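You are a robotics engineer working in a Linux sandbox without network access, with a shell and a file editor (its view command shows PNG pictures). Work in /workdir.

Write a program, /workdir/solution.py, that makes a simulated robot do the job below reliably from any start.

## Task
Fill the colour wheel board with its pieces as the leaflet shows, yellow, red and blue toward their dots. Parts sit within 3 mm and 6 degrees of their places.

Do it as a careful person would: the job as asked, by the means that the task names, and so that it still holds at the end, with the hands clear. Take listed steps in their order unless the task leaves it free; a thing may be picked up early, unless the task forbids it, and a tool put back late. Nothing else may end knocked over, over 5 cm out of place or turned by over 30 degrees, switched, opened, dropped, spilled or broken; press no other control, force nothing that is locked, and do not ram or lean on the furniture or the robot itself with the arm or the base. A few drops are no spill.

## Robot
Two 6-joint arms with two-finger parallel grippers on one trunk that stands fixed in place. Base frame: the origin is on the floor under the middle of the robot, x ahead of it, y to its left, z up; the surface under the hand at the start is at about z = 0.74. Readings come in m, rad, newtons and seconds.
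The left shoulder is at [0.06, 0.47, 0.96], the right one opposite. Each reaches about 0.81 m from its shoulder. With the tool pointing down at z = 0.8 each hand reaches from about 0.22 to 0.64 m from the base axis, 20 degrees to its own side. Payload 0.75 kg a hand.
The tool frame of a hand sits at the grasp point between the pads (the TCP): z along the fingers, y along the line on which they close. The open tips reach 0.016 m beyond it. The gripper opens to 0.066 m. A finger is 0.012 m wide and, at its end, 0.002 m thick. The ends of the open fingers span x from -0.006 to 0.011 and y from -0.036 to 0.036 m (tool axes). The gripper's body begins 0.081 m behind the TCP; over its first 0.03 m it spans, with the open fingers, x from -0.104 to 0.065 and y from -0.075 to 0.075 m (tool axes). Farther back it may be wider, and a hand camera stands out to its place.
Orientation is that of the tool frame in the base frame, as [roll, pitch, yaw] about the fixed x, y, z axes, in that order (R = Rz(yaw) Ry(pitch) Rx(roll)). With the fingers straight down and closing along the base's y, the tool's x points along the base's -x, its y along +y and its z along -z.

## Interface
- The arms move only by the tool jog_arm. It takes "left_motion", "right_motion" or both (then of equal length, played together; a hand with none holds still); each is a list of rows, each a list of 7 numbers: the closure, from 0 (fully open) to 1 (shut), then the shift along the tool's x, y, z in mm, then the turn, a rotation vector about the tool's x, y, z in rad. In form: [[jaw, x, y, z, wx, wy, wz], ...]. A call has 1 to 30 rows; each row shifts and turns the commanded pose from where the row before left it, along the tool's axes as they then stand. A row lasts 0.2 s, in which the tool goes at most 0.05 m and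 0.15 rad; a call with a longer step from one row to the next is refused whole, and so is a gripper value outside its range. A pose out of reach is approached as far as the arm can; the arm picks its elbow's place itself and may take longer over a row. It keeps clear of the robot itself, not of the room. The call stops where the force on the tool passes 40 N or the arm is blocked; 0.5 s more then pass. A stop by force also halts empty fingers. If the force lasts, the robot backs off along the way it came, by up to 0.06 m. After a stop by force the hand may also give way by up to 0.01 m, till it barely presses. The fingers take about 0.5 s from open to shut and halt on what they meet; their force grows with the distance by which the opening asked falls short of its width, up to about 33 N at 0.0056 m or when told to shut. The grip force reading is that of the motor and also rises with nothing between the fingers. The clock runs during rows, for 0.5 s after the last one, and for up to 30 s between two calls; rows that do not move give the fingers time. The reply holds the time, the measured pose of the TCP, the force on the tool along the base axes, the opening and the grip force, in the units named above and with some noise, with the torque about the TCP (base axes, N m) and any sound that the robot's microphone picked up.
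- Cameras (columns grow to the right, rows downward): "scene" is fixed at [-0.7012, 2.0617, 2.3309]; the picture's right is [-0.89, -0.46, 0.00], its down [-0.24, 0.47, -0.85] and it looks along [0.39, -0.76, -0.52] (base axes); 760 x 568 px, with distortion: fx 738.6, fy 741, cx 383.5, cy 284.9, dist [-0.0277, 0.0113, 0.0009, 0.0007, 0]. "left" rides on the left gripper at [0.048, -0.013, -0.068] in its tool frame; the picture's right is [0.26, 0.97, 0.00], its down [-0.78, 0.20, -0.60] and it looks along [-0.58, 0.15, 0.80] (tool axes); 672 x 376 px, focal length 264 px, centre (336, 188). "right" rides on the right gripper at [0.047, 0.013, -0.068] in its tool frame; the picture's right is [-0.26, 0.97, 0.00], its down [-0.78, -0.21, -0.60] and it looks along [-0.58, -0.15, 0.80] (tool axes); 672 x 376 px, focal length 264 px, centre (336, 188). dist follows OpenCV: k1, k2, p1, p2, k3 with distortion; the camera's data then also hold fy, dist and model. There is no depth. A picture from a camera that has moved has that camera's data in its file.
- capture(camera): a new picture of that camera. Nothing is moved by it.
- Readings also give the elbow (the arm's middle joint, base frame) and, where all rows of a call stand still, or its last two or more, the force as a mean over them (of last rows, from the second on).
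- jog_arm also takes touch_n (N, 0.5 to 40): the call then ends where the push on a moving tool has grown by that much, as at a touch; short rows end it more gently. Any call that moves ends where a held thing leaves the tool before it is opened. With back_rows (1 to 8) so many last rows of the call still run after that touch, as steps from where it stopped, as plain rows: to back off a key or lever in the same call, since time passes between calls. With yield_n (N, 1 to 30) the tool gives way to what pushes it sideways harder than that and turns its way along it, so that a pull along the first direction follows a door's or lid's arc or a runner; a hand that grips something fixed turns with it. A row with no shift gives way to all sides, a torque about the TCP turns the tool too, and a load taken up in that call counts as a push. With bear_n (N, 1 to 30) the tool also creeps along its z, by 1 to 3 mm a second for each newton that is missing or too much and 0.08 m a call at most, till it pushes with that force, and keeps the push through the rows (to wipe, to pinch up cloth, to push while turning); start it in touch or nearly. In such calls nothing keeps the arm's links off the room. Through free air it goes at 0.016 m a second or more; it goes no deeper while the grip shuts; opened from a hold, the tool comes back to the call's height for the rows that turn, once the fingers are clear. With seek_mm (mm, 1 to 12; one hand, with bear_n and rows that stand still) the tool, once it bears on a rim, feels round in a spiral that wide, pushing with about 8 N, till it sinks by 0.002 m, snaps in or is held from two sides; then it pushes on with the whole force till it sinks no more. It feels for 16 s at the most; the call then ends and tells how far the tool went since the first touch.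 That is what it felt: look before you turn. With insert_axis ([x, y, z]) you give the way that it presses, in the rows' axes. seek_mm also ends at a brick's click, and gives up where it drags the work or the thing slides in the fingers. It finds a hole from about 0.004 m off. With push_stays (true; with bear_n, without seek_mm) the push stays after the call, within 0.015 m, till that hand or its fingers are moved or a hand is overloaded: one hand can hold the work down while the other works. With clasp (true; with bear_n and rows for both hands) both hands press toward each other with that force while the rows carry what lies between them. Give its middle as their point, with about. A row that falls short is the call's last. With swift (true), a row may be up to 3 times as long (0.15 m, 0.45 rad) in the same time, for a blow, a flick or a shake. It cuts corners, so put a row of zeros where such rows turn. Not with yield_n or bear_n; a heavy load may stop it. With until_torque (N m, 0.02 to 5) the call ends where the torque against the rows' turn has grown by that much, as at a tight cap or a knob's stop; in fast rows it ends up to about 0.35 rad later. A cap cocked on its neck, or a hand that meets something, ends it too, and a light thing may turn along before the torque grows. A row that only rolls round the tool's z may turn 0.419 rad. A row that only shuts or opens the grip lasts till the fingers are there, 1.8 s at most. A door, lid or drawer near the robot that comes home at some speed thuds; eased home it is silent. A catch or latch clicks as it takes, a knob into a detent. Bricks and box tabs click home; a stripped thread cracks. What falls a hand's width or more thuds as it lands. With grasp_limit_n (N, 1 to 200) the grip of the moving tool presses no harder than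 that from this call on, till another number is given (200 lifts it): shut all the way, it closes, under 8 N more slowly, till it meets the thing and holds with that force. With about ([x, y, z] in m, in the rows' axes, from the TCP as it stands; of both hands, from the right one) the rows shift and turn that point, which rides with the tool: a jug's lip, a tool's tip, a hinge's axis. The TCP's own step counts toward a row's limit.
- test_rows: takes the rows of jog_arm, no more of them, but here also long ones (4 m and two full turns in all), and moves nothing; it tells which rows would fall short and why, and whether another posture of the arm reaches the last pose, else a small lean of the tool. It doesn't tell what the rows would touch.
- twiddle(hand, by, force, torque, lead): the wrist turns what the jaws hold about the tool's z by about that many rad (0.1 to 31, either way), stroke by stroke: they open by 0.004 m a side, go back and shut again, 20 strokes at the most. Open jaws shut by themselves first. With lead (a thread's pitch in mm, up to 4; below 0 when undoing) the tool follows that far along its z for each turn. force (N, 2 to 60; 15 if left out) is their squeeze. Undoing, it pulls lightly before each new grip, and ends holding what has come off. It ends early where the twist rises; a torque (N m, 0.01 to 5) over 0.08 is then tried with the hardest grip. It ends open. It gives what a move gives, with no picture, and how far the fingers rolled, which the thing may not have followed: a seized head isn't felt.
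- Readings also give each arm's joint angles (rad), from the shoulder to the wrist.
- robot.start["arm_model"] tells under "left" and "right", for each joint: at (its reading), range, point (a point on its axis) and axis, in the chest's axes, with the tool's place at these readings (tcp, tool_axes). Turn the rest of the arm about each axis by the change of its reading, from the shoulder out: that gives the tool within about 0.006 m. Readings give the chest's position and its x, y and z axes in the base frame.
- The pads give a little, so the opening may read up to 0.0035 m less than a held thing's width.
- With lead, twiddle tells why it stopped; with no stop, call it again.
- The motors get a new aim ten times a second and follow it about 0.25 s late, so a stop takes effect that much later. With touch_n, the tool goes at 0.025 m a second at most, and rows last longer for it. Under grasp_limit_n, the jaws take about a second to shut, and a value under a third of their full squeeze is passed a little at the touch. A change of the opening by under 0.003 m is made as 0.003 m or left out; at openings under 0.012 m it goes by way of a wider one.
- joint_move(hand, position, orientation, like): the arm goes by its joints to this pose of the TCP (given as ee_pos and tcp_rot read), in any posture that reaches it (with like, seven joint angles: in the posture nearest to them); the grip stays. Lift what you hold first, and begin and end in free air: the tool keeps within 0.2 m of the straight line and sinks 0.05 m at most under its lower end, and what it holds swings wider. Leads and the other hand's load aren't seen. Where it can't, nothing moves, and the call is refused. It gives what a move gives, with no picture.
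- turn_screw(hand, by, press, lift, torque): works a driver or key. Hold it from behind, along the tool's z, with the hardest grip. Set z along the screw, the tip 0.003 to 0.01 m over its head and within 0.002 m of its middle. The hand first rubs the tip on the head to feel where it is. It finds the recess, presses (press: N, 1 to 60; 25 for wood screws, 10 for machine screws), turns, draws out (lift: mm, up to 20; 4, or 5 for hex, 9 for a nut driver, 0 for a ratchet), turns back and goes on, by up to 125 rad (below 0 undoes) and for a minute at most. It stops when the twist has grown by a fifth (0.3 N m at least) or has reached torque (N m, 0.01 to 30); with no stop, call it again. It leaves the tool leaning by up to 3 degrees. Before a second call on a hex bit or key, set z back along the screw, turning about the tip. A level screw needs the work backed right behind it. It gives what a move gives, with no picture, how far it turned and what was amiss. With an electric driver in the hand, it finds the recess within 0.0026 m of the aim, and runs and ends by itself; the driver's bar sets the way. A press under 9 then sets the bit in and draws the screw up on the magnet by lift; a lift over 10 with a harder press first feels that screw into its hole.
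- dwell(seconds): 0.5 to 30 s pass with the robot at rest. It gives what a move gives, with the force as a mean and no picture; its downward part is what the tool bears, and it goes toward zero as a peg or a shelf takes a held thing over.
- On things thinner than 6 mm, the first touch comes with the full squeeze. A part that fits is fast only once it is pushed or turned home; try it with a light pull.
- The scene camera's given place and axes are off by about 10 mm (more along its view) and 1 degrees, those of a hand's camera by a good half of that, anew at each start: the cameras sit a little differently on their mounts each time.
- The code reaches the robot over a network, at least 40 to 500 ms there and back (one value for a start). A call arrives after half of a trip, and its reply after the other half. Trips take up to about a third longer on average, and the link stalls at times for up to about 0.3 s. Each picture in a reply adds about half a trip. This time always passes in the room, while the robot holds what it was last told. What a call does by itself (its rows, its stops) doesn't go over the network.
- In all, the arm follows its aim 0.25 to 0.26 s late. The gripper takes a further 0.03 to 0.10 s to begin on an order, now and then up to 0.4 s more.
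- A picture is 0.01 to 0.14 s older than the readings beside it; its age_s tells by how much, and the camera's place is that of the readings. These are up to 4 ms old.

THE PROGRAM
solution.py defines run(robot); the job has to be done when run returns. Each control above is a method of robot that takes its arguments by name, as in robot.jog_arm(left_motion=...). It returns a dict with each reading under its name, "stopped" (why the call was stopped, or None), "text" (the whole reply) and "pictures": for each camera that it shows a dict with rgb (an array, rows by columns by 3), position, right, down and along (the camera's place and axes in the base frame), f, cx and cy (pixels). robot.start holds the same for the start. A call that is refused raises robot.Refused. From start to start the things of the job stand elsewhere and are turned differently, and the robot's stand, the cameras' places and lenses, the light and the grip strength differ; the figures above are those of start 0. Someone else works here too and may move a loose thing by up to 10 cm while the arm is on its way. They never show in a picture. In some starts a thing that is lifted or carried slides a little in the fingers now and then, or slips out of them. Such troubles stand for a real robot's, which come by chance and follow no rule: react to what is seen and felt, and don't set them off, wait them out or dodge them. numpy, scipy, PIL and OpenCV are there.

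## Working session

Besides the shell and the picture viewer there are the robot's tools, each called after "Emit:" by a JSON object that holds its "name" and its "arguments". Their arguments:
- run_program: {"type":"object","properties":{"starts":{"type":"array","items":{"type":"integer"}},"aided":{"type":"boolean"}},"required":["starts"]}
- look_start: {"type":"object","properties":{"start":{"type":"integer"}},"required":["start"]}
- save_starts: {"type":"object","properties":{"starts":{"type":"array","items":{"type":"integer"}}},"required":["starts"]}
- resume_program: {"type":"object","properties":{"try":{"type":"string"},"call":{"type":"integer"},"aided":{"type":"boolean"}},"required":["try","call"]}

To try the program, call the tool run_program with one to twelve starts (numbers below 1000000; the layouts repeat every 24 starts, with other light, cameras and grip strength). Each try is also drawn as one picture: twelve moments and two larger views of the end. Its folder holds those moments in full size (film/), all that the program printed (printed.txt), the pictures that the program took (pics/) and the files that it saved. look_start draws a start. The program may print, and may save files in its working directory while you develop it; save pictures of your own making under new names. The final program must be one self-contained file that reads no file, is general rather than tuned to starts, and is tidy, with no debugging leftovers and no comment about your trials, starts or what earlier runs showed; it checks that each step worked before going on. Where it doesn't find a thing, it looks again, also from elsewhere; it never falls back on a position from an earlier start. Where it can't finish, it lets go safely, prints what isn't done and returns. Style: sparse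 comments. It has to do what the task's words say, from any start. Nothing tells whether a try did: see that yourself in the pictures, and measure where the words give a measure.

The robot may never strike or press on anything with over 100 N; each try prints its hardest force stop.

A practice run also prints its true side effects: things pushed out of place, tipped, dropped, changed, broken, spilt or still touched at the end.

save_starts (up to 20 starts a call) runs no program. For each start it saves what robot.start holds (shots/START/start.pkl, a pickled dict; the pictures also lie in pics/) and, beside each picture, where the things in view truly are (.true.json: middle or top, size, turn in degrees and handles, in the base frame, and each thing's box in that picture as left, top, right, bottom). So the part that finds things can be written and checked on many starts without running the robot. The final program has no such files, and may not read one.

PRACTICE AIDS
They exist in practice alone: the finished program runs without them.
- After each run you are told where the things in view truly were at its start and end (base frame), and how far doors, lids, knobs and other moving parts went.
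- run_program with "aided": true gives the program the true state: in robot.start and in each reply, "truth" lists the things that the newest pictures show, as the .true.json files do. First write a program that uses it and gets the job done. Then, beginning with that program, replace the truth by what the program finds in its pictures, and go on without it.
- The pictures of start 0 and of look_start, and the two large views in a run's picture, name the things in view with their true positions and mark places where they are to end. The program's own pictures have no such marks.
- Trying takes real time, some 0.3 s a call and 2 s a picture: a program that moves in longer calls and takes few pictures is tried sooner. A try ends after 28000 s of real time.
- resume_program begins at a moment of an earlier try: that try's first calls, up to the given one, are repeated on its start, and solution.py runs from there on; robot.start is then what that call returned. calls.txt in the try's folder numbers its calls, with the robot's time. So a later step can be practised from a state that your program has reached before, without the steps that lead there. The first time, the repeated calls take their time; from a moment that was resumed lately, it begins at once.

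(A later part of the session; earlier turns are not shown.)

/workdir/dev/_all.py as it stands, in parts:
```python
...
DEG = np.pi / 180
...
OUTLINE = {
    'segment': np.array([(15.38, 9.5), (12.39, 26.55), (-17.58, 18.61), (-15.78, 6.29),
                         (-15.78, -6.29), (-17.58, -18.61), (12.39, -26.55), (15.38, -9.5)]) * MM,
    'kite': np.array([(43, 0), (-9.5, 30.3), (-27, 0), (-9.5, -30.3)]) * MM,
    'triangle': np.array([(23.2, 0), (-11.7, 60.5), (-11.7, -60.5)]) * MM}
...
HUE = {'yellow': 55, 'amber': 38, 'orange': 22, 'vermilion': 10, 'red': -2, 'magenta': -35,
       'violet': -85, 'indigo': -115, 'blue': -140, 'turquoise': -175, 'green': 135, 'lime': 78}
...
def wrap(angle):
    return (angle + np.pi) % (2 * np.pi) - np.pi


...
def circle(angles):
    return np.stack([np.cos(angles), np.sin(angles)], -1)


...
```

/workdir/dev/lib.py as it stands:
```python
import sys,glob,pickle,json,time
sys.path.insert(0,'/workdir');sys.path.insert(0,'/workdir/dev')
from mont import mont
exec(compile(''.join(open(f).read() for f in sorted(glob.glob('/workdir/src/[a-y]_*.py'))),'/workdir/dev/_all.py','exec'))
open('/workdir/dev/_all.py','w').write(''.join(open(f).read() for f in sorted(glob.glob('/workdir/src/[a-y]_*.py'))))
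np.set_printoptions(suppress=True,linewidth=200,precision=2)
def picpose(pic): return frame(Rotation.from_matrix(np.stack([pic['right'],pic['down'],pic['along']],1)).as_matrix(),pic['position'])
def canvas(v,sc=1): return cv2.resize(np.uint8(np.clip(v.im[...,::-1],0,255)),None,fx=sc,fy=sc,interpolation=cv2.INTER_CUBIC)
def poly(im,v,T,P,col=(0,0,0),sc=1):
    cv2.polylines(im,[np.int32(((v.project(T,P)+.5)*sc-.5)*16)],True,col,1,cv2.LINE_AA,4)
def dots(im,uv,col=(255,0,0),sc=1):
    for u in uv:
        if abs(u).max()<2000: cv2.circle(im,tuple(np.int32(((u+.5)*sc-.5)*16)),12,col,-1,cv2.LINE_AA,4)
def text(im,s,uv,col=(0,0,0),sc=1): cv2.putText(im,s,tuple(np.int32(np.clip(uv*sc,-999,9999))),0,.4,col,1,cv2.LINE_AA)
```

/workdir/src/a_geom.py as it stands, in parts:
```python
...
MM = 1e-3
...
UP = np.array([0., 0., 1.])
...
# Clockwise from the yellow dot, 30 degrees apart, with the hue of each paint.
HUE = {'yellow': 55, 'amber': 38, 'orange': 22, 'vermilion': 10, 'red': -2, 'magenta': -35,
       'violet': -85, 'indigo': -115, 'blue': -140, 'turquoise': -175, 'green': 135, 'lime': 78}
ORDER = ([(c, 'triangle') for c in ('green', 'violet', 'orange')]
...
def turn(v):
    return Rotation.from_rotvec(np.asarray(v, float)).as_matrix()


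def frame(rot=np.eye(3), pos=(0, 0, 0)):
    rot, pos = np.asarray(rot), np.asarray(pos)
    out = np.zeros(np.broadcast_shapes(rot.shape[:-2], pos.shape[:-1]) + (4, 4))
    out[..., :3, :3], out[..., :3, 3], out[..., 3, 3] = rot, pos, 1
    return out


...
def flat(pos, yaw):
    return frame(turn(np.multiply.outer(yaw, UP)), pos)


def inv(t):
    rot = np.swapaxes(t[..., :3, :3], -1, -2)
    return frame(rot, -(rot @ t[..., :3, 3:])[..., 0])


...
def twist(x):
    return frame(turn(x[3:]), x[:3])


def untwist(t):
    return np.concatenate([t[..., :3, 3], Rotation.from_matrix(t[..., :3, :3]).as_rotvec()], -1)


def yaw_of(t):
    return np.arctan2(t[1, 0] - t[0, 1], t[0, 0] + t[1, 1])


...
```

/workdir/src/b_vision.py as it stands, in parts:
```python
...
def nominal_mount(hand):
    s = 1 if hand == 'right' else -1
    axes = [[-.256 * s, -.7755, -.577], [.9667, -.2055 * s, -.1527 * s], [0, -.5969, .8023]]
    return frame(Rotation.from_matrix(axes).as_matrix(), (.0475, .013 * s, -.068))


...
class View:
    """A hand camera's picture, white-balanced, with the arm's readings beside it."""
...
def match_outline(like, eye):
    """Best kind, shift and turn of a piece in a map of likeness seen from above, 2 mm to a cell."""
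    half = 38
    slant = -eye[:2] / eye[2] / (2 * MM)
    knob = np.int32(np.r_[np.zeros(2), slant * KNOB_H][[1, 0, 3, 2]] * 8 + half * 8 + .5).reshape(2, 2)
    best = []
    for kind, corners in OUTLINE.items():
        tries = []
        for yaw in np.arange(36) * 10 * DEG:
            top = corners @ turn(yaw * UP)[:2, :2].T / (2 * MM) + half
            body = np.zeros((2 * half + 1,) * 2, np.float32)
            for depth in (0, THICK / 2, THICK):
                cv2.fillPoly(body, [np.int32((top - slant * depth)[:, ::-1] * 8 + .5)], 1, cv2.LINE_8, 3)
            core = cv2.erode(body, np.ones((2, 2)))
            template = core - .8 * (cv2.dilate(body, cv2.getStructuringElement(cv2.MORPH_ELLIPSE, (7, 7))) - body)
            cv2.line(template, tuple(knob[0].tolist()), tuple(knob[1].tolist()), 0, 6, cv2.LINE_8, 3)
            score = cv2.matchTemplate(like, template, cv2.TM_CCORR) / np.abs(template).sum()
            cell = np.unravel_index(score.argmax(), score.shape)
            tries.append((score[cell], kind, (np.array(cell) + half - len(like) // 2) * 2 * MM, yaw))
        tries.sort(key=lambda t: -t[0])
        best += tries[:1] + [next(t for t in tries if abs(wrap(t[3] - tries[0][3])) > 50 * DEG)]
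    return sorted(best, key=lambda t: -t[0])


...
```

```bash
cd /workdir && cat dev/t2.py dev/g1.py dev/g3.py dev/kin.py && cat solution.py
```

```text
from lib import *
B=pickle.load(open('dev/g1.pkl','rb'))
class A:
    def tool(s,q): return s.T@inv(s.mount)
ims=[];OUT=[]
for s in range(24):
    st=pickle.load(open(f'shots/{s}/start.pkl','rb'));TR={}
    for cam in('scene','left','right'):
        for t in json.load(open(f'shots/{s}/pics/000_{cam}.true.json'))['things']: TR[t['name']]=t
    for h in('left','right'):
        t0=time.time()
        a=A();a.q=np.zeros(6);a.width=st[h+'_grip_width'];a.white=np.ones(3,np.float32);a.mount=nominal_mount(h);a.T=picpose(st['pictures'][h])
        v=View(st['pictures'][h],a);f=fit_fingers([v]);a.mount=inv(f.pose@frame(pos=-FINGERTIP));m=v.free();t1=time.time()
        b=search_board(v,inv(v.pose)@B[s],m,(.04,.04,.012));t2=time.time()
        if b is None or b.score<.6: print(s,h,'no board');continue
        W=b.world;Bw=flat([W[0,3],W[1,3],.7615],yaw_of(W));a.T=Bw@inv(b.pose)
        v.cover(m,b.pose,BOARD_HULL);v.cover(m,b.pose,np.array([(x,y,z) for x,z in((.15,-.02),(.25,.26),(.35,-.02)) for y in(-.22,.2)]))
        S=find_pieces(v,m,.749,(.5,0),(.35,.7));im=canvas(v);t3=time.time()
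        P=np.array([t['centre'][:2] for t in TR.values()]);N=list(TR)
        # align to the truth
        D=np.array([x.pose[:2,3] for x in S]);best=(-1,)
        for o in grid(span(.04,.004),span(.04,.004),span(.08,.02)):
            E=(D-Bw[:2,3])@turn(o[2]*UP)[:2,:2].T+Bw[:2,3]+o[:2];d=np.linalg.norm(E[:,None]-P,axis=2);sc=np.exp(-(d.min(1)/.015)**2).sum()
            if sc>best[0]: best=(sc,d)
        for x,d in zip(S,best[1]):
            poly(im,v,x.fit.pose,lift(OUTLINE[x.kind]));nm=N[d.argmin()] if d.min()<.025 else '?'
            text(im,f'{x.score:.2f}',v.project(x.fit.pose,np.zeros((1,3)))[0]+(10,-10))
            dy=wrap(yaw_of(x.pose)-(TR[nm]['yaw']+90)*DEG)/DEG if nm!='?' else 0
            OUT.append((s,h,nm,x.kind,x.score,x.shown,x.paint,dy,x.pose[2,3],x.distance))
        print(s,h,round(f.score,2),round(b.score,2),len(S),a.white,np.diff([t0,t1,t2,t3]),flush=True);ims.append(im[:260])
pickle.dump(OUT,open('dev/t2.pkl','wb'))
mont(ims[:21],3,'v/a.png');mont(ims[21:],3,'v/b.png')
import sys;sys.path.insert(0,'dev');sys.path.insert(0,'.')
from vis0 import *; import pickle,time
from mont import mont
np.set_printoptions(suppress=True,linewidth=200,precision=3)
xs=np.arange(.15,.85,.004);ys=np.arange(-.4,.4,.004)
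GX,GY=np.meshgrid(xs,ys,indexing='ij');P=np.stack([GX,GY,0*GX+.7615],-1)
out={};ims=[]
for s in range(24):
    st=pickle.load(open(f'shots/{s}/start.pkl','rb'));sc=0;V={}
    r=np.hypot(*np.mgrid[-40:41,-40:41])*.004;k=np.where(r<.122,1,np.where((r>.132)&(r<.16),-1,0)).astype(np.float32)
    for h in('left','right'):
        v=V[h]=View(st['pictures'][h]);v.free=free_mask(v);X=apply(inv(v.T),P);uv=v.px(X);ok=v.inside(uv)*v.at(v.free,uv)
        w=v.at(v.warm,uv);c=v.at(v.im,uv);tab=np.median(w[(ok>.9)&(c.min(2)>150)&(abs(w)<.1)])
        m=((w>tab+.1)&(w<tab+.6)&(c[...,1]>.65*c[...,0])&(c[...,1]<1.03*c[...,0])&(c[...,0]>120))*2.-1
        sc=sc+cv2.filter2D((m*ok).astype(np.float32),-1,k,borderType=cv2.BORDER_CONSTANT)
    i=np.unravel_index(sc.argmax(),sc.shape);c=P[i];best=(None,0)
    for h,v in V.items():
        for a in np.radians([-10,-5,0,5,10]):
            try: T,q=board_search(v,inv(v.T)@frame(rotv([0,0,a]),c),v.free,(.03,.03,.001),2)
            except Exception as e: continue
            if q>best[1]: best=(v.T@T,q,h,T)
    B=best[0];out[s]=B;print(s,c,B[:3,3],np.degrees(logr(B[:3,:3])),round(best[1],2),best[2],flush=True)
    v=V[best[2]];ims.append(draw(v,v.px(apply(best[3],BE[0][::4])),1))
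mont(ims,4,'v/a.png',.75);pickle.dump(out,open('dev/g1.pkl','wb'))
import sys;sys.path.insert(0,'dev');sys.path.insert(0,'.')
from vis0 import *; import pickle,time
from mont import mont
B=pickle.load(open('dev/g1.pkl','rb'));ims=[]
lean=np.radians(float(sys.argv[1]));foot=float(sys.argv[2])
a,b=np.meshgrid(np.arange(.30,-.30,-.00125),np.arange(.33,-.05,-.00125))
P=np.stack([foot+b*np.sin(lean),a,b*np.cos(lean)-.0215],-1)
for s in range(24):
    st=pickle.load(open(f'shots/{s}/start.pkl','rb'));best=(0,)
    o=[]
    for h in('left','right'):
        v=View(st['pictures'][h]);v.free=free_mask(v)
        try: T,q=board_search(v,inv(v.T)@B[s],v.free,(.04,.04,.012),4)
        except Exception: q=0
        im=v.at(v.rgb,v.px(apply(T,P)))[...,::-1]*(v.inside(v.px(apply(T,P)))&(q>.6))[...,None];o.append(im)
    im=np.where((o[0].max(2)>o[1].max(2))[...,None],o[0],o[1]).copy()
    for y in(-.2,0,.2): x=int((.3-y)/.00125);cv2.line(im,(x,0),(x,400),(0,0,255),1)
    for z in(0,.25): x=int((.33-z)/.00125);cv2.line(im,(0,x),(500,x),(0,0,255),1)
    cv2.putText(im,str(s),(5,20),0,.7,(0,255,0),2);ims.append(im)
mont(ims,4,'v/a.png',1)
import numpy as np
from scipy.spatial.transform import Rotation as Rot
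def rotv(v):
    a=np.linalg.norm(v)
    if a<1e-12: return np.eye(3)
    x,y,z=np.asarray(v)/a; K=np.array([[0,-z,y],[z,0,-x],[-y,x,0]])
    return np.eye(3)+np.sin(a)*K+(1-np.cos(a))*K@K
def logr(R): return Rot.from_matrix(R).as_rotvec()
def rpy(a): return Rot.from_euler('xyz',a).as_matrix()
class Kin:
    def __init__(s,start,h):
        m=start['arm_model'][h]; ax=np.array(m['axis'],float); s.idx=[i for i in range(len(ax)) if np.linalg.norm(ax[i])>.5]
        C=np.array(start['chest axes'],float).T; c=np.array(start['chest position'],float)
        s.ax=ax[s.idx]@C.T; s.ax/=np.linalg.norm(s.ax,axis=1)[:,None]
        s.pt=np.array(m['point'])[s.idx]@C.T+c; s.q0=np.array(m['at'])[s.idx]; s.rng=np.array(m['range'])[s.idx]
        s.p0=C@np.array(m['tcp'])+c; s.R0=Rot.from_matrix(C@np.array(m['tool_axes']).T).as_matrix()
    def fk(s,q):
        R=np.eye(3);t=np.zeros(3);A=[];P=[]
        for a,p,d in zip(s.ax,s.pt,q-s.q0):
            A.append(R@a);P.append(R@p+t); Q=rotv(a*d); t=t+R@(p-Q@p); R=R@Q
        p=R@s.p0+t; A=np.array(A)
        return p,R@s.R0,np.vstack([np.cross(A,p-np.array(P)).T,A.T])
    def ik(s,p,R,q):
        q=np.array(q,float)
        for _ in range(40):
            p1,R1,J=s.fk(q); e=np.r_[p-p1,logr(R@R1.T)]
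            if np.abs(e).max()<1e-7: break
            d=np.linalg.solve(J.T@J+1e-7*np.eye(6),J.T@e); q+=d*min(1,.3/np.abs(d).max())
        return q
import numpy as np
from scipy.spatial.transform import Rotation as Rot
def rotv(v):
    a=np.linalg.norm(v)
    if a<1e-12: return np.eye(3)
    x,y,z=np.asarray(v)/a; K=np.array([[0,-z,y],[z,0,-x],[-y,x,0]])
    return np.eye(3)+np.sin(a)*K+(1-np.cos(a))*K@K
def logr(R): return Rot.from_matrix(R).as_rotvec()
def rpy(a): return Rot.from_euler('xyz',a).as_matrix()
class Kin:
    def __init__(s,start,h):
        m=start['arm_model'][h]; ax=np.array(m['axis'],float); s.idx=[i for i in range(len(ax)) if np.linalg.norm(ax[i])>.5]
        C=np.array(start['chest axes'],float).T; c=np.array(start['chest position'],float)
        s.ax=ax[s.idx]@C.T; s.ax/=np.linalg.norm(s.ax,axis=1)[:,None]
        s.pt=np.array(m['point'])[s.idx]@C.T+c; s.q0=np.array(m['at'])[s.idx]; s.rng=np.array(m['range'])[s.idx]
        s.p0=C@np.array(m['tcp'])+c; s.R0=Rot.from_matrix(C@np.array(m['tool_axes']).T).as_matrix()
    def fk(s,q):
        R=np.eye(3);t=np.zeros(3);A=[];P=[]
        for a,p,d in zip(s.ax,s.pt,q-s.q0):
            A.append(R@a);P.append(R@p+t); Q=rotv(a*d); t=t+R@(p-Q@p); R=R@Q
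        p=R@s.p0+t; A=np.array(A)
        return p,R@s.R0,np.vstack([np.cross(A,p-np.array(P)).T,A.T])
    def ik(s,p,R,q):
        q=np.array(q,float)
        for _ in range(40):
            p1,R1,J=s.fk(q); e=np.r_[p-p1,logr(R@R1.T)]
            if np.abs(e).max()<1e-7: break
            d=np.linalg.solve(J.T@J+1e-7*np.eye(6),J.T@e); q+=d*min(1,.3/np.abs(d).max())
        return q
import pickle,time
np.set_printoptions(suppress=True,linewidth=200,precision=4)
LOG=[]
def down(yaw,pitch=0): return rotv([0,0,yaw])@rotv([0,pitch,0])@np.diag([-1.,1,-1])
def run(robot):
    K={h:Kin(robot.start,h) for h in('left','right')}
    C={h:(K[h].p0.copy(),K[h].R0.copy()) for h in K}
    Q={h:K[h].q0.copy() for h in K}
    t0=time.time()
    def rec(tag,h,r):
        LOG.append((tag,h,Q[h].copy(),{k:v for k,v in r.items() if k!='text'})); return r
    def go(h,p,R,jaw=0,tag='go',hold=0,step=.03):
        p0,R0=C[h]; p=np.array(p,float)
        rv=logr(R0.T@R)
        n=int(max(1,np.ceil(np.linalg.norm(p-p0)/step),np.ceil(np.linalg.norm(rv)/0.14)))
        rows=[];Rk=R0
        for k in range(n):
            rows.append([jaw,*(Rk.T@(p-p0)/n*1000),*(rv/n)]); Rk=Rk@rotv(rv/n)
            Q[h]=K[h].ik(p0+(p-p0)*(k+1)/n,Rk,Q[h])
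        rows+=[[jaw,0,0,0,0,0,0]]*hold
        C[h]=(p,R)
        r=rec(tag,h,robot.jog_arm(**{h+'_motion':[[float(x) for x in w] for w in rows]}))
        q=np.array(r[h+'_joint angles'])[K[h].idx];Rm=rpy(r[h+'_tcp_rot'])
        print(tag,h,n,np.round(Q[h],2),'q-cmd',np.round((q-Q[h])*1000),r[h+'_ee_pos'],'tilt',np.round(np.degrees(np.arcsin(Rm[2,0])),1),r['stopped'],r[h+'_contact_force'],r['time'],round(time.time()-t0,1),flush=True)
        return r
    def cap(h,tag=''):
        r=robot.capture(camera=h); LOG.append(('cap'+tag,h,Q[h].copy(),dict(r)))
    rec('start','right',robot.start)
    print(time.strftime('%H:%M:%S'))
    go('left',[0.35,0.25,1.0],down(0))
    h='right'
    for yaw,tilts in((1.5,(0,30,40,45,50,60,70)),(-1.5,(-25,-30,-35,-40,-45,-50,-60))):
        go(h,[.56,-.52,.92],down(0),.8)
        for t in tilts:
            R=down(yaw,-np.radians(t))
            go(h,[.56,-.52,.86],R,.8)
            z0=.78 if -40<t<50 else .83
            r=go(h,[.56,-.52,z0],R,.8);d0=r[h+'_ee_pos'][2]-z0
            for z in np.arange(z0-.007,.72,-.007):
                r=go(h,[.56,-.52,z],R,.8,tag=f't{t}',step=.01)
                if r[h+'_ee_pos'][2]-z>.012: break
            if t in(45,-40): cap(h)
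            go(h,[.56,-.52,.86],R,.8)
    go(h,[.45,-.4,.9],down(0),.8)
    for p in([.45,-.3,.92],[.45,-.3,.9],[.45,-.3,.92]):
        r=robot.joint_move(hand=h,position=p,orientation=[np.pi,0,np.pi]);print(r['text'][:300]);print(r[h+'_ee_pos'],r[h+'_tcp_rot'],r['time'])
        C[h]=(np.array(p),down(0));Q[h]=K[h].ik(*C[h],Q[h])
        go(h,p,down(0),.8);go(h,np.add(p,[0,0,.02]),down(0),.8);go(h,p,down(0),.8)
    pickle.dump(LOG,open('log.pkl','wb'))
```

View /workdir/start0/pics/000_scene.png

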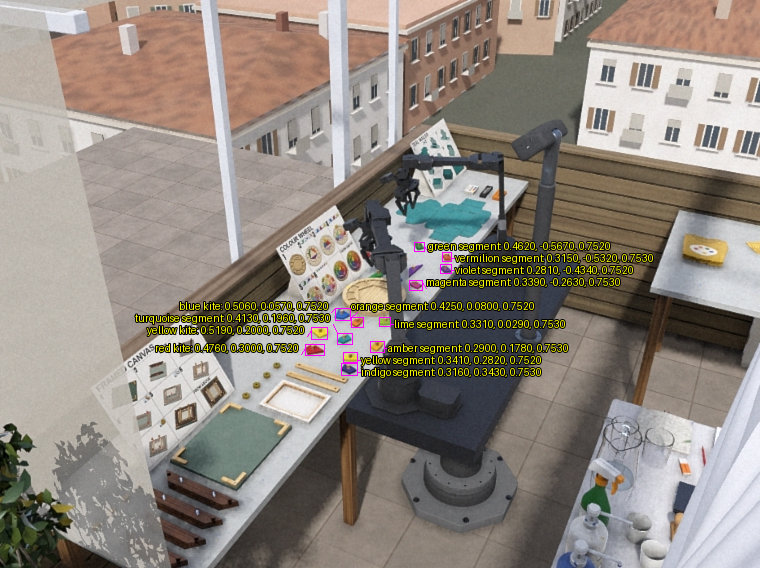

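```bash
cd /workdir && python3 mont.py v/a.png 2 1 start0/pics/000_left.png start0/pics/000_right.png shots/5/pics/000_left.png shots/5/pics/000_right.png && cat mont.py && cat shots/0/pics/000_scene.true.json | head -c 2500; python3 - <<'E'
import pickle
s=pickle.load(open('/workdir/shots/0/start.pkl','rb'))
print(s.keys()); print(s['arm_model']); print(s['text'])
E
```

```text
import sys,cv2,numpy as np
def mont(files,cols,out,scale=1):
    ims=[cv2.imread(f) if isinstance(f,str) else f for f in files]
    if scale!=1: ims=[cv2.resize(i,None,fx=scale,fy=scale,interpolation=cv2.INTER_CUBIC if scale>1 else cv2.INTER_AREA) for i in ims]
    h=max(i.shape[0] for i in ims);w=max(i.shape[1] for i in ims)
    rows=(len(ims)+cols-1)//cols
    M=np.zeros((rows*h,cols*w,3),np.uint8)
    for k,i in enumerate(ims):
        M[k//cols*h:k//cols*h+i.shape[0],k%cols*w:k%cols*w+i.shape[1]]=i
    cv2.imwrite(out,M)
if __name__=='__main__':
    mont(sys.argv[4:],int(sys.argv[2]),sys.argv[1],float(sys.argv[3]))
{"time_s": 0.0, "things": [{"name": "yellow segment", "centre": [0.341, 0.282, 0.752], "size": [0.053, 0.033, 0.025], "yaw": 23.0, "tilt": 0, "foot_top_z": [0.74, 0.765], "box": [343, 352, 357, 362]}, {"name": "amber segment", "centre": [0.29, 0.178, 0.753], "size": [0.053, 0.033, 0.026], "yaw": 89.0, "tilt": 0, "foot_top_z": [0.74, 0.766], "box": [370, 341, 384, 352]}, {"name": "orange segment", "centre": [0.425, 0.08, 0.752], "size": [0.053, 0.033, 0.025], "yaw": 87.0, "tilt": 0, "foot_top_z": [0.74, 0.765], "box": [351, 317, 363, 327]}, {"name": "vermilion segment", "centre": [0.315, -0.532, 0.753], "size": [0.053, 0.033, 0.026], "yaw": 128.0, "tilt": 0, "foot_top_z": [0.74, 0.766], "box": [442, 252, 451, 261]}, {"name": "red segment", "centre": [0.633, -0.383, 0.752], "size":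 [0.053, 0.033, 0.025], "yaw": 105.0, "tilt": 0, "foot_top_z": [0.74, 0.765]}, {"name": "magenta segment", "centre": [0.339, -0.263, 0.753], "size": [0.053, 0.033, 0.026], "yaw": -25.0, "tilt": 0, "foot_top_z": [0.74, 0.766], "box": [409, 280, 422, 290]}, {"name": "violet segment", "centre": [0.281, -0.434, 0.752], "size": [0.053, 0.033, 0.025], "yaw": 145.0, "tilt": 0, "foot_top_z": [0.74, 0.765], "box": [440, 264, 451, 273]}, {"name": "indigo segment", "centre": [0.316, 0.343, 0.753], "size": [0.053, 0.033, 0.026], "yaw": 170.0, "tilt": 0, "foot_top_z": [0.74, 0.766], "box": [341, 363, 357, 375]}, {"name": "blue segment", "centre": [0.428, -0.258, 0.752], "size": [0.053, 0.033, 0.025], "yaw": -168.0, "tilt": 0, "foot_top_z": [0.74, 0.765]}, {"name": "turquoise segment", "centre": [0.413, 0.196, 0.753], "size": [0.053, 0.033, 0.026], "yaw": -111.0, "tilt": 0, "foot_top_z": [0.74, 0.766], "box": [337, 333, 352, 344]}, {"name": "green segment", "centre": [0.462, -0.567, 0.752], "size": [0.053, 0.033, 0.025], "yaw": -51.0, "tilt": 0, "foot_top_z": [0.74, 0.765], "box": [414, 242, 424, 251]}, {"name": "lime segment", "centre": [0.331, 0.029, 0.753], "size": [0.053, 0.033, 0.026], "yaw": 31.0, "tilt": 0, "foot_top_z": [0.74, 0.766], "box": [379, 317, 390, 326]}, {"name": "yellow kite", "centre": [0.519, 0.2, 0.752], "size": [0.061, 0.07, 0.025], "yaw": -87.0, "tilt": 0, "foot_top_z": [0.74, 0.765], "box": [311, 327, 327, 339]}, {"name": "red kite", "centre": [0.476, 0.3, 0.752], "size": [0.061, 0.07, 0.025], "yaw": 103.0, "tilt": 0, "foot_top_z": [0.74, 0.765], "box": [305, 344, 324, 355]}, {"name": "blue kite", "centre": [0.506, 0.057, 0.752], "size": [0.061, 0.07, 0.025], "yaw": -137dict_keys(['stopped', 'text', 'time', 'left_ee_pos', 'left_tcp_rot', 'left_contact_force',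 'left_wrist_torque', 'left_grip_width', 'left_grasp_force', 'left_joint angles', 'left_elbow', 'right_ee_pos', 'right_tcp_rot', 'right_contact_force', 'right_wrist_torque', 'right_grip_width', 'right_grasp_force', 'right_joint angles', 'right_elbow', 'chest position', 'chest axes', 'pictures', 'arm_model'])
{'left': {'at': [0.94126, 0.47368, 0.00017, 0.95592, 0.0014, 1.72561, 0.93986], 'range': [[-3.05433, 3.05433], [-1.81514, 1.22173], [0.0, 0.0], [0.03491, 3.10669], [-3.05433, 3.05433], [-1.8326, 2.19911], [-3.05433, 3.05433]], 'point': [[0.06, 0.47, -0.0481], [0.06, 0.47, 0.0], [0.06, 0.47, 0.0], [0.1718, 0.3165, 0.2398], [0.2884, 0.1565, 0.2679], [0.3467, 0.0765, 0.282], [0.3457, 0.0775, 0.1773]], 'axis': [[0.0, 0.0, -1.0], [0.8083, 0.5888, 0.0], [0.0, 0.0, 0.0], [0.8083, 0.5888, 0.0], [-0.5829, 0.8003, -0.1407], [0.8084, 0.5886, -0.0015], [0.0092, -0.0102, 0.9999]], 'slides': [False, False, False, False, False, False, False], 'tcp': [0.3449, 0.0785, 0.0823], 'tool_axes': [[-1.0, 0.0007, 0.0085], [0.0008, 0.9999, 0.0102], [-0.0085, 0.0102, -0.9999]]}, 'right': {'at': [0.36949, 0.07592, 0.0, 1.54566, 0.00052, 1.53118, 0.36722], 'range': [[-3.05433, 3.05433], [-1.81514, 1.22173], [0.0, 0.0], [0.03491, 3.10669], [-3.05433, 3.05433], [-1.8326, 2.19911], [-3.05433, 3.05433]], 'point': [[0.06, -0.47, -0.048], [0.06, -0.47, 0.0], [0.06, -0.47, 0.0], [0.1366, -0.4403, 0.2946], [0.3229, -0.3682, 0.2844], [0.416, -0.3321, 0.2794], [0.4149, -0.3325, 0.1746]], 'axis': [[0.0, 0.0, 1.0], [-0.3612, 0.9325, 0.0], [0.0, 0.0, 0.0], [-0.3612, 0.9325, 0.0], [0.9313, 0.3607, -0.0508], [-0.3612, 0.9325, 0.0005], [-0.0106, -0.0036, -0.9999]], 'slides': [False, False, False, False, False, False, False], 'tcp': [0.4139, -0.3328, 0.0796], 'tool_axes': [[-1.0, -0.0016, 0.0098], [-0.0016, 1.0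, -0.0035], [-0.0098, -0.0036, -0.9999]]}}
time: 0.0
left_ee_pos: [0.3451, 0.0783, 1.0424]
left_tcp_rot: [3.131, -0.009, 3.142]
left_contact_force: [0.6, -0.2, 0.5]
left_wrist_torque: [0.06, 0.04, 0.01]
left_grip_width: 0.0659
left_grasp_force: 0.1
left_joint angles: [0.941, 0.473, 0.0, 0.956, 0.002, 1.726, 0.941]
left_elbow: [0.172, 0.3172, 1.2]
right_ee_pos: [0.414, -0.3328, 1.0395]
right_tcp_rot: [-3.138, -0.011, -3.14]
right_contact_force: [-0.7, -0.1, -0.5]
right_wrist_torque: [-0.03, 0.01, -0.02]
right_grip_width: 0.0659
right_grasp_force: 0.0
right_joint angles: [0.37, 0.077, 0.0, 1.546, 0.0, 1.531, 0.367]
right_elbow: [0.137, -0.4398, 1.255]
chest position: [0.0001, 0.0001, 0.9599]
chest axes: [[1.0, 0.0, 0.0], [0.0, 1.0, 0.0], [0.0, 0.0, 1.0]]
```

View /workdir/v/a.png

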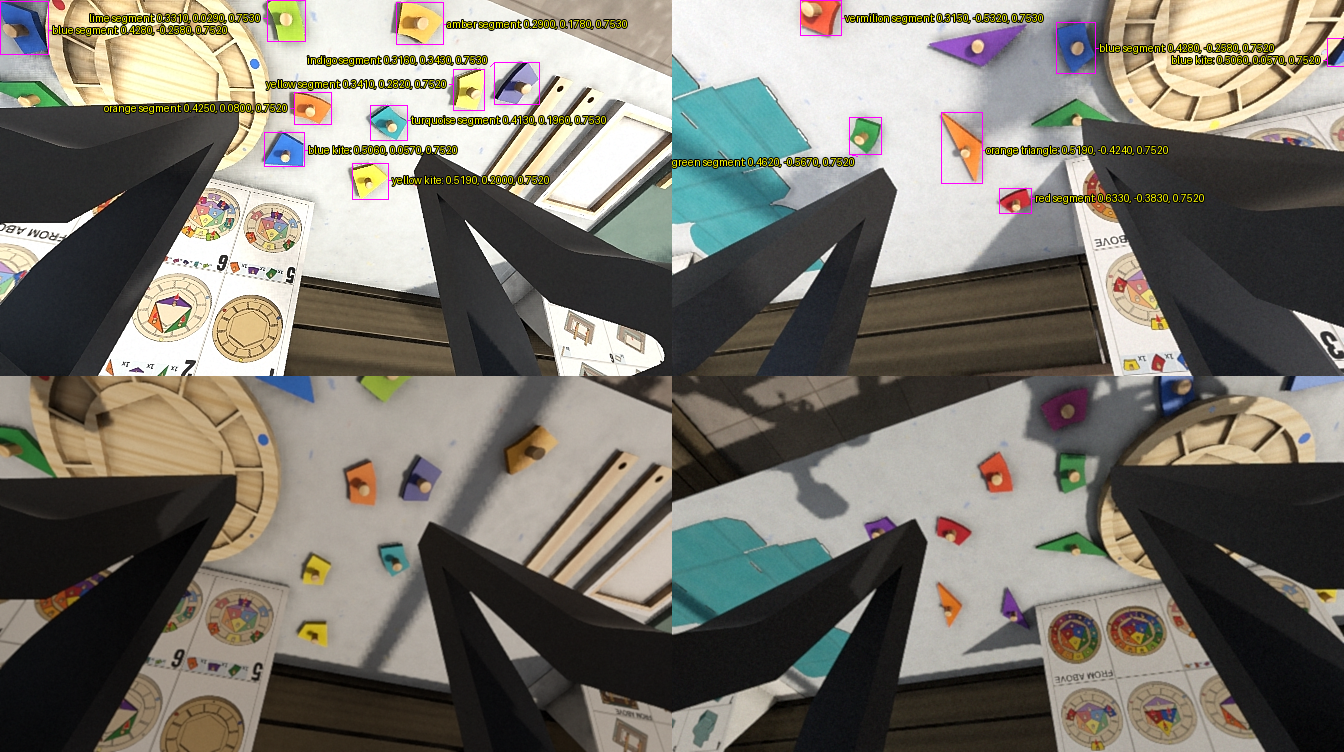

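```bash
cd /workdir && cat dev/c1.py && cat > dev/t3.py <<'E'
from lib import *
O=pickle.load(open('dev/t2.pkl','rb'))
for c in HUE:
    r=[o for o in O if o[2].startswith(c+' ') and o[2].endswith(o[3]) and o[4]>.55]
    h=np.array([np.angle(o[6]) for o in r])/DEG;s=np.array([abs(o[6]) for o in r]);m=np.angle(np.exp(1j*h*DEG).mean())/DEG;d=wrap((h-m)*DEG)/DEG
    print(c,len(r),'hue',round(m,1),np.percentile(d,[0,5,50,95,100]),'sat',np.percentile(s,[0,5,50,95,100]))
for k in OUTLINE:
    r=[o for o in O if o[2].endswith(k) and o[4]>.55]
    print(k,len(r),'wrong kind',sum(o[3]!=k for o in r),np.percentile([abs(o[7]) for o in r if o[3]==k],[50,90,95,98,100]),np.percentile([o[8]*1000 for o in r],[0,5,50,95,100]))
print([(o[0],o[1],o[2],o[3],round(o[4],2),round(o[7])) for o in O if o[2]!='?' and (abs(o[7])>15 or not o[2].endswith(o[3]))])
P=[]
for s in range(24):
    TR={}
    for cam in('scene','left','right'):
        for t in json.load(open(f'shots/{s}/pics/000_{cam}.true.json'))['things']: TR[t['name']]=t
    P+=[t['centre'][:2] for n,t in TR.items() if n.split()[-1] in OUTLINE]
    if s==0: print(list(TR))
P=np.array(P);print(P.min(0),P.max(0))
im=np.full((500,900,3),255,np.uint8)
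for p in P: cv2.circle(im,(int(450-p[1]*600),int(500-p[0]*600)),2,(0,0,255),-1)
for x in np.arange(.1,.9,.1): cv2.line(im,(0,int(500-x*600)),(900,int(500-x*600)),(200,200,200));text(im,f'{x:.1f}',np.array([2,500-x*600]))
for y in np.arange(-.7,.71,.1): cv2.line(im,(int(450-y*600),0),(int(450-y*600),500),(200,200,200));text(im,f'{y:.1f}',np.array([450-y*600,490]))
cv2.imwrite('v/a.png',im)
E
python3 dev/t3.py
```

```text
import sys;sys.path.insert(0,'dev');sys.path.insert(0,'.')
from vis0 import *; import pickle,time
from scipy.optimize import least_squares
np.set_printoptions(suppress=True,linewidth=200,precision=2)
L=pickle.load(open('runs/005_start0/log.pkl','rb')); O=pickle.load(open('dev/b1.pkl','rb'))
h='right';K=Kin(L[0][3],h)
st=L[0][3]; M0=inv(frame(K.R0,K.p0))@View(st['pictures'][h]).T
Ms=[]
for k,(tag,hh,qc,r) in enumerate(L):
    if tag.startswith('cap') and hh==h:
        p=L[k-1][3]; Ms.append(inv(frame(rpy(p[h+'_tcp_rot']),p[h+'_ee_pos']))@View(r['pictures'][h]).T)
Ms=np.array(Ms); print(M0[:3,3]*1000,Ms[:,:3,3].mean(0)*1000,Ms[:,:3,3].std(0)*1000); print(np.round(Ms[:,:3,:3].mean(0),4).tolist())
M0=frame(Rot.from_matrix(Ms[:,:3,:3]).mean().as_matrix(),Ms[:,:3,3].mean(0))
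D=[]
for k,tag,hh,T,sc in O:
    if hh!=h: continue
    v=View(L[k][3]['pictures'][h]); A=v.T@inv(M0); D.append((K.ik(A[:3,3],A[:3,:3],L[k][2]),T,k))
def true_tool(x,q):
    p,R,J=K.fk(q); tau=J[2]   # lever of a weight at the tcp
    return frame(*K.fk(q+x[:6]+x[6:12]*tau)[1::-1])
def res(x,pr=True):
    B=frame(np.eye(3),[.445,-.1,.758])@twist(np.r_[x[18:21],0,0,x[21]]); out=[]
    for q,T,k in D:
        T=T.copy();T[:3,3]*=1+x[22]
        E=inv(B)@true_tool(x,q)@M0@twist(x[12:18])@T
        out.append(np.r_[E[:3,3]/.0003,logr(E[:3,:3])/.002])
    if not pr: return np.array(out)*[.3,.3,.3,.115,.115,.115]
    return np.r_[np.ravel(out),x[:6]/.03,x[6:12]/.03,x[12:15]/.005,x[15:18]/.01,x[20]/.001]
r=least_squares(res,np.zeros(23)); x=r.x
print('off',x[:6]*1000,'flex',x[6:12]*1000,'mount',x[12:18]*1000,'board',x[18:22]*1000,'scale',x[22]*100)
print(np.sqrt(np.diag(np.linalg.inv(r.jac.T@r.jac)))*1000)
print(res(x,False))
pickle.dump((x,M0),open('dev/c1.pkl','wb'))
yellow 41 hue 54.7 [-3.53 -2.6  -0.86  5.13  5.32] sat [0.33 0.38 0.55 0.67 0.72]
amber 24 hue 40.4 [-5.93 -4.17 -0.29  5.67 13.76] sat [0.2  0.32 0.5  0.64 0.64]
orange 45 hue 23.6 [-7.92 -5.69 -0.01  3.3   4.57] sat [0.32 0.37 0.59 0.67 0.69]
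vermilion 22 hue 8.7 [-4.98 -4.63  0.71  2.72  2.86] sat [0.58 0.6  0.63 0.69 0.69]
red 36 hue -2.8 [-4.28 -1.77  0.28  1.32  1.4 ] sat [0.38 0.42 0.64 0.7  0.72]
magenta 23 hue -36.2 [-5.52 -4.33  0.45  2.1   2.13] sat [0.35 0.42 0.53 0.57 0.58]
violet 18 hue -86.0 [-8.55 -7.75  1.37  3.83  5.83] sat [0.41 0.43 0.48 0.49 0.49]
indigo 21 hue -116.7 [-2.05 -1.71  0.01  1.9   2.3 ] sat [0.2  0.21 0.28 0.45 0.46]
blue 52 hue -140.4 [-2.88 -2.65 -0.6   3.28  4.3 ] sat [0.28 0.36 0.58 0.61 0.63]
turquoise 18 hue -173.9 [-2.25 -1.78 -0.77  4.01  4.02] sat [0.28 0.32 0.44 0.56 0.57]
green 16 hue 129.0 [-3.91 -3.82 -1.16  5.69  5.98] sat [0.34 0.38 0.47 0.52 0.52]
lime 22 hue 75.1 [-3.99 -3.84 -0.17  3.06  5.05] sat [0.25 0.31 0.45 0.62 0.63]
segment 259 wrong kind 0 [1.85 4.42 5.08 5.86 8.43] [740.28 744.64 747.69 750.5  760.42]
kite 60 wrong kind 2 [1.71 4.82 5.44 6.2  6.77] [743.71 745.94 748.67 752.74 760.86]
triangle 21 wrong kind 0 [1.71 3.2  5.1  5.25 5.34] [745.23 745.69 747.55 753.19 756.15]
[(3, 'left', 'red kite', 'segment', np.float64(0.52), 167), (17, 'right', 'blue kite', 'segment', np.float64(0.56), 119), (21, 'left', 'red kite', 'segment', np.float64(0.66), -44)]
['yellow segment', 'amber segment', 'orange segment', 'vermilion segment', 'red segment', 'magenta segment', 'violet segment', 'indigo segment', 'blue segment', 'turquoise segment', 'green segment', 'lime segment', 'yellow kite', 'red kite', 'blue kite', 'orange triangle']
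[ 0.22 -0.57] [0.76 0.49]
```

View /workdir/v/a.png

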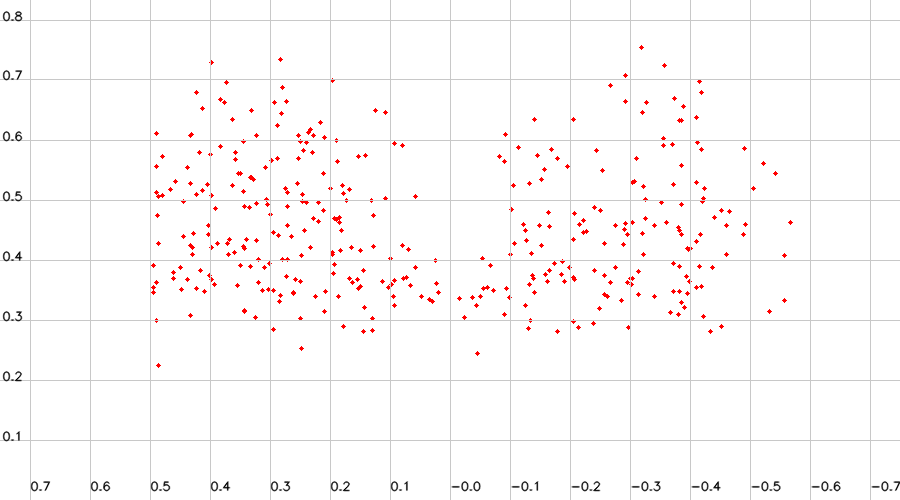

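```bash
cd /workdir && python3 - <<'E'
import re
s=open('src/a_geom.py').read()
s=s.replace("""HUE = {'yellow': 55, 'amber': 38, 'orange': 22, 'vermilion': 10, 'red': -2, 'magenta': -35,
       'violet': -85, 'indigo': -115, 'blue': -140, 'turquoise': -175, 'green': 135, 'lime': 78}""",
"""HUE = {'yellow': 55, 'amber': 40, 'orange': 23.5, 'vermilion': 9, 'red': -3, 'magenta': -36,
       'violet': -86, 'indigo': -117, 'blue': -140, 'turquoise': -174, 'green': 129, 'lime': 75}""")
s=s.replace("""def frame(rot""","""def about(axis, angle):
    i, j = (axis + 1) % 3, (axis + 2) % 3
    out = np.zeros(np.shape(angle) + (3, 3))
    out[..., axis, axis] = 1
    out[..., i, i] = out[..., j, j] = np.cos(angle)
    out[..., j, i], out[..., i, j] = np.sin(angle), -np.sin(angle)
    return out


def frame(rot""",1)
s=s.replace("return frame(turn(np.multiply.outer(yaw, UP)), pos)","return frame(about(2, yaw), pos)")
s=s.replace("return frame(turn(x[3:]), x[:3])","return frame(turn(x[..., 3:]), x[..., :3])")
s=s.replace("return np.arctan2(t[1, 0] - t[0, 1], t[0, 0] + t[1, 1])","return np.arctan2(t[..., 1, 0] - t[..., 0, 1], t[..., 0, 0] + t[..., 1, 1])")
s=s.replace("import numpy as np\n","import numpy as np\nfrom numpy.linalg import norm\n")
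s=s.replace("np.linalg.norm(","norm(")
open('src/a_geom.py','w').write(s)
s=open('src/b_vision.py').read()
s=s.replace("np.linalg.norm(","norm(").replace("turn(yaw * UP)","about(2, yaw)")
open('src/b_vision.py','w').write(s)
E
cat > src/c_arm.py <<'E'


# ---------------------------------------------------------------- arms

UPPER_ARM, FOREARM, HAND = np.array([.06, 0, .3]), .3, .2
HAND_DOWN = np.diag([-1., 1, -1])
JOINT_RANGE = np.array([(-2.5, -1.3, .42, -2.6, .3, -2.92), (2.5, 1.14, 2.9, 2.6, 2.08, 2.92)])
OPENING = 66 * MM


def chain(q):
    """Tool pose from the shoulder, and the tool's speed and spin for each joint."""
    q = np.moveaxis(q, -1, 0)
    rots = list(itertools.accumulate((about(axis, a) for axis, a in zip((2, 1, 1, 2, 1, 2), q)), np.matmul))
    hand = HAND * rots[5][..., 2]
    fore = hand + FOREARM * rots[2][..., 2]
    whole = fore + rots[1] @ UPPER_ARM
    axes = np.stack([rot[..., axis] for rot, axis in zip(rots, (2, 1, 1, 2, 1, 2))], -2)
    return frame(rots[5], whole), np.cross(axes, np.stack([whole, whole, fore, hand, hand, hand], -2)), axes


def unchain(t):
    x, y, z = np.moveaxis(t[..., :3, 3] - HAND * t[..., :3, 2], -1, 0)
    upper, skew = norm(UPPER_ARM), np.arctan2(UPPER_ARM[0], UPPER_ARM[2])
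    bend = np.arccos(np.clip((x * x + y * y + z * z - upper ** 2 - FOREARM ** 2) / (2 * upper * FOREARM), -1, 1))
    waist = np.arctan2(y, x)
    rise = np.arctan2(np.hypot(x, y), z) - np.arctan2(FOREARM * np.sin(bend), upper + FOREARM * np.cos(bend))
    m = about(1, -rise - bend) @ about(2, -waist) @ t[..., :3, :3]
    return np.stack([waist, rise - skew, bend + skew, np.arctan2(m[..., 1, 2], m[..., 0, 2]),
                     np.arccos(np.clip(m[..., 2, 2], -1, 1)), np.arctan2(m[..., 2, 1], -m[..., 2, 0])], -1)


def rows_needed(poses, stride, swing):
    steps = untwist(inv(poses[:-1]) @ poses[1:])
    return np.maximum(norm(steps[:, :3], axis=1) / stride, norm(steps[:, 3:], axis=1) / swing)


class Blocked(Exception):
    pass


class Arm:
    """One arm: q is what its motors read, aim what they are told, tool(q) where the hand truly is."""

    def __init__(self, robot, hand):
        self.robot, self.hand = robot, hand
        model, chest = robot.start['arm_model'][hand], np.array(robot.start['chest position'])
        self.shoulder = chest + model['point'][1]
        self.mount, self.white = nominal_mount(hand), np.ones(3, np.float32)
        self.offset, self.flex, self.base = np.zeros(6), np.zeros(6), frame(pos=self.shoulder)
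        self.lead = np.array([(-4, -37, -12, -5, -12, -5), (3, 6, 8, 5, 5, 5)]) * 1e-3
        self.note(robot.start)
        self.aim = unchain(frame(np.transpose(model['tool_axes']), chest + model['tcp'] - self.shoulder))
        self.heading, self.opening = np.zeros(6), OPENING

    def note(self, reply):
        rot = Rotation.from_euler('xyz', reply[self.hand + '_tcp_rot']).as_matrix()
        self.q = unchain(frame(rot, reply[self.hand + '_ee_pos'] - self.shoulder))
        self.width = reply[self.hand + '_grip_width']

    def tool(self, q=None):
        q = self.q if q is None else q
        return self.base @ chain(q + self.offset + self.flex * chain(q)[1][..., 2])[0]

    def joints(self, tool):
        q = unchain(inv(self.base) @ tool) - self.offset
        return q - self.flex * chain(q - self.flex * chain(q)[1][..., 2])[1][..., 2]

    def look(self):
        return View(self.robot.capture(camera=self.hand)['pictures'][self.hand], self)

    def play(self, aims, opening=None, **options):
        """Send these aims, one to a row, or to several where one would be too long."""
        self.opening = self.opening if opening is None else opening
        aims = np.vstack([self.aim, aims])
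        parts = np.int32(rows_needed(chain(aims)[0], .046, .14)) + 1
        aims = np.vstack([aims[0]] + [np.linspace(a, b, n + 1)[1:] for a, b, n in zip(aims, aims[1:], parts)])
        poses = chain(aims)[0]
        rows = untwist(inv(poses[:-1]) @ poses[1:]) * (1e3, 1e3, 1e3, 1, 1, 1)
        rows = np.c_[np.full(len(rows), 1 - self.opening / OPENING), rows]
        for chunk in np.array_split(rows, (len(rows) + 29) // 30):
            reply = self.robot.jog_arm(**{self.hand + '_motion': chunk.tolist()}, **options)
            self.note(reply)
            if reply['stopped']:
                self.aim, self.heading = self.q.copy(), np.zeros(6)
                raise Blocked(reply['stopped'])
        self.aim = aims[-1]

    def aims_for(self, path):
        """Friction holds each joint back by a steady angle, so each aim leads its goal by that much."""
        at, aim, aims = self.q, self.aim, []
        for goal in path:
            moved = ((goal - at) * self.heading > 0) | (abs(goal - at) > .003)
            self.heading = np.where(moved, np.sign(goal - at), self.heading)
            aim = np.where(moved, goal + np.where(goal > at, self.lead[1], self.lead[0]), aim)
            at = np.where(moved, goal, at)
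            aims.append(aim)
        return aims
E
cat > dev/z_log.py <<'E'


import pickle as _pk, time as _tm
np.set_printoptions(suppress=True, linewidth=200, precision=2)
class _Rec:
    def __init__(s, robot):
        s._r = robot; s.start = robot.start; s.Refused = robot.Refused; s.log = [('start', {}, dict(robot.start))]; s.time = 0; s.truth = {}
        s._see(robot.start)
    def _see(s, r):
        s.time = r.get('time', s.time)
        for t in r.get('truth') or []: s.truth[t['name']] = t
    def __getattr__(s, name):
        def call(**kw):
            try: r = getattr(s._r, name)(**kw)
            except s.Refused as e:
                s.log.append((name, kw, str(e))); raise
            s._see(r); s.log.append((name, kw, dict(r)))
            if r.get('stopped'): print('STOP', len(s.log) - 1, r['stopped'])
            return r
        return call
    def save(s):
        out = []
        for n, kw, r in s.log:
            if isinstance(r, dict) and r.get('pictures'):
                r = dict(r, pictures={c: dict(p, rgb=cv2.imencode('.png', np.asarray(p['rgb']))[1]) for c, p in r['pictures'].items()})
            out.append((n, kw, r))
        _pk.dump(out, open('log.pkl', 'wb'))
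_run = run
def run(robot):
    global REC
    REC = _Rec(robot); t0 = _tm.time()
    try: _run(REC)
    finally:
        REC.save(); print('calls', len(REC.log), 'sim', REC.time, 'real', round(_tm.time() - t0), 'cpu', round(_tm.process_time()))
E
cat > build.sh <<'E'
#!/bin/bash
# build.sh [extra files...]
cd /workdir; cat src/[a-y]_*.py "$@" > solution.py; python3 -m py_compile solution.py && wc -l solution.py
E
chmod +x build.sh
cat > dev/x_land.py <<'E'

def run(robot):
    L, R = Arm(robot, 'left'), Arm(robot, 'right')
    rng = np.random.default_rng(int(abs(L.q[0]) * 1e4)); out = []
    def go(a, p, yaw=0, tilt=0):
        g = a.joints(frame(about(2, yaw) @ about(1, tilt) @ HAND_DOWN, p))
        a.play(a.aims_for([g, g])); return g
    go(L, [.33, .5, 1.04]); go(R, [.33, -.5, 1.04])
    for a, s in ((R, -1), (L, 1)):
        for p, yaw, tilt in (([.38, 0, .86], 0, 0), ([.42, -.1 * s, .86], -s * 1., -.5)):
            go(a, [.33, .2 * s, .95]); g = go(a, p, yaw, tilt)
            for rep in range(4):
                for mode in range(5):
                    d = rng.uniform(-.004, .004, 6); end = g + d + a.lead[1]
                    back = (.02, .03, .045, .03, .03)[mode]
                    low = g + d - back + a.lead[0]
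                    if mode < 3: aims = [low, low, end, end]
                    elif mode == 3: aims = [low, low, end - .02, end - .01, end, end]
                    else:
                        mid = g + d + a.lead.mean(0); hw = (a.lead[1] - a.lead[0]) / 2; end = mid
                        aims = [mid + (-1) ** k * (hw + .02) * f for k, f in enumerate((1, 1, .85, .7, .6, .5, .4, .3, .2))] + [mid]
                    a.play(aims); q1 = a.q.copy()
                    out.append((a.hand, p, mode, end, q1))
                    if rep == 0:
                        a.play([end]); print(a.hand, mode, (end - q1) * 1000, (end - a.q) * 1000)
        go(a, [.33, .2 * s, .95]); go(a, [.33, .5 * s, 1.04])
    _pk.dump(out, open('land.pkl', 'wb'))
E
./build.sh dev/x_land.py dev/z_log.py && cat > dev/t4.py <<'E'
from lib import *
st=pickle.load(open('shots/0/start.pkl','rb'))
class R: start=st
for h in('left','right'):
    a=Arm(R,h);print(a.q*1000,a.aim*1000,st[h+'_joint angles'],a.shoulder)
    print(abs(a.joints(a.tool())-a.q).max())
E
python3 dev/t4.py
```

```text
666 solution.py
[-941.48  474.16  952.9    -1.06 1728.39 -942.  ] [-941.35  472.03  957.07   -0.88 1725.74 -940.69] [0.941, 0.473, 0.0, 0.956, 0.002, 1.726, 0.941] [0.06 0.47 0.96]
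3.3306690738754696e-16
[ 369.28   74.69 1546.46    0.6  1532.    367.64] [ 369.74   74.07 1547.28    0.18 1530.69  368.13] [0.37, 0.077, 0.0, 1.546, 0.0, 1.531, 0.367] [ 0.06 -0.47  0.96]
4.440892098500626e-16
```

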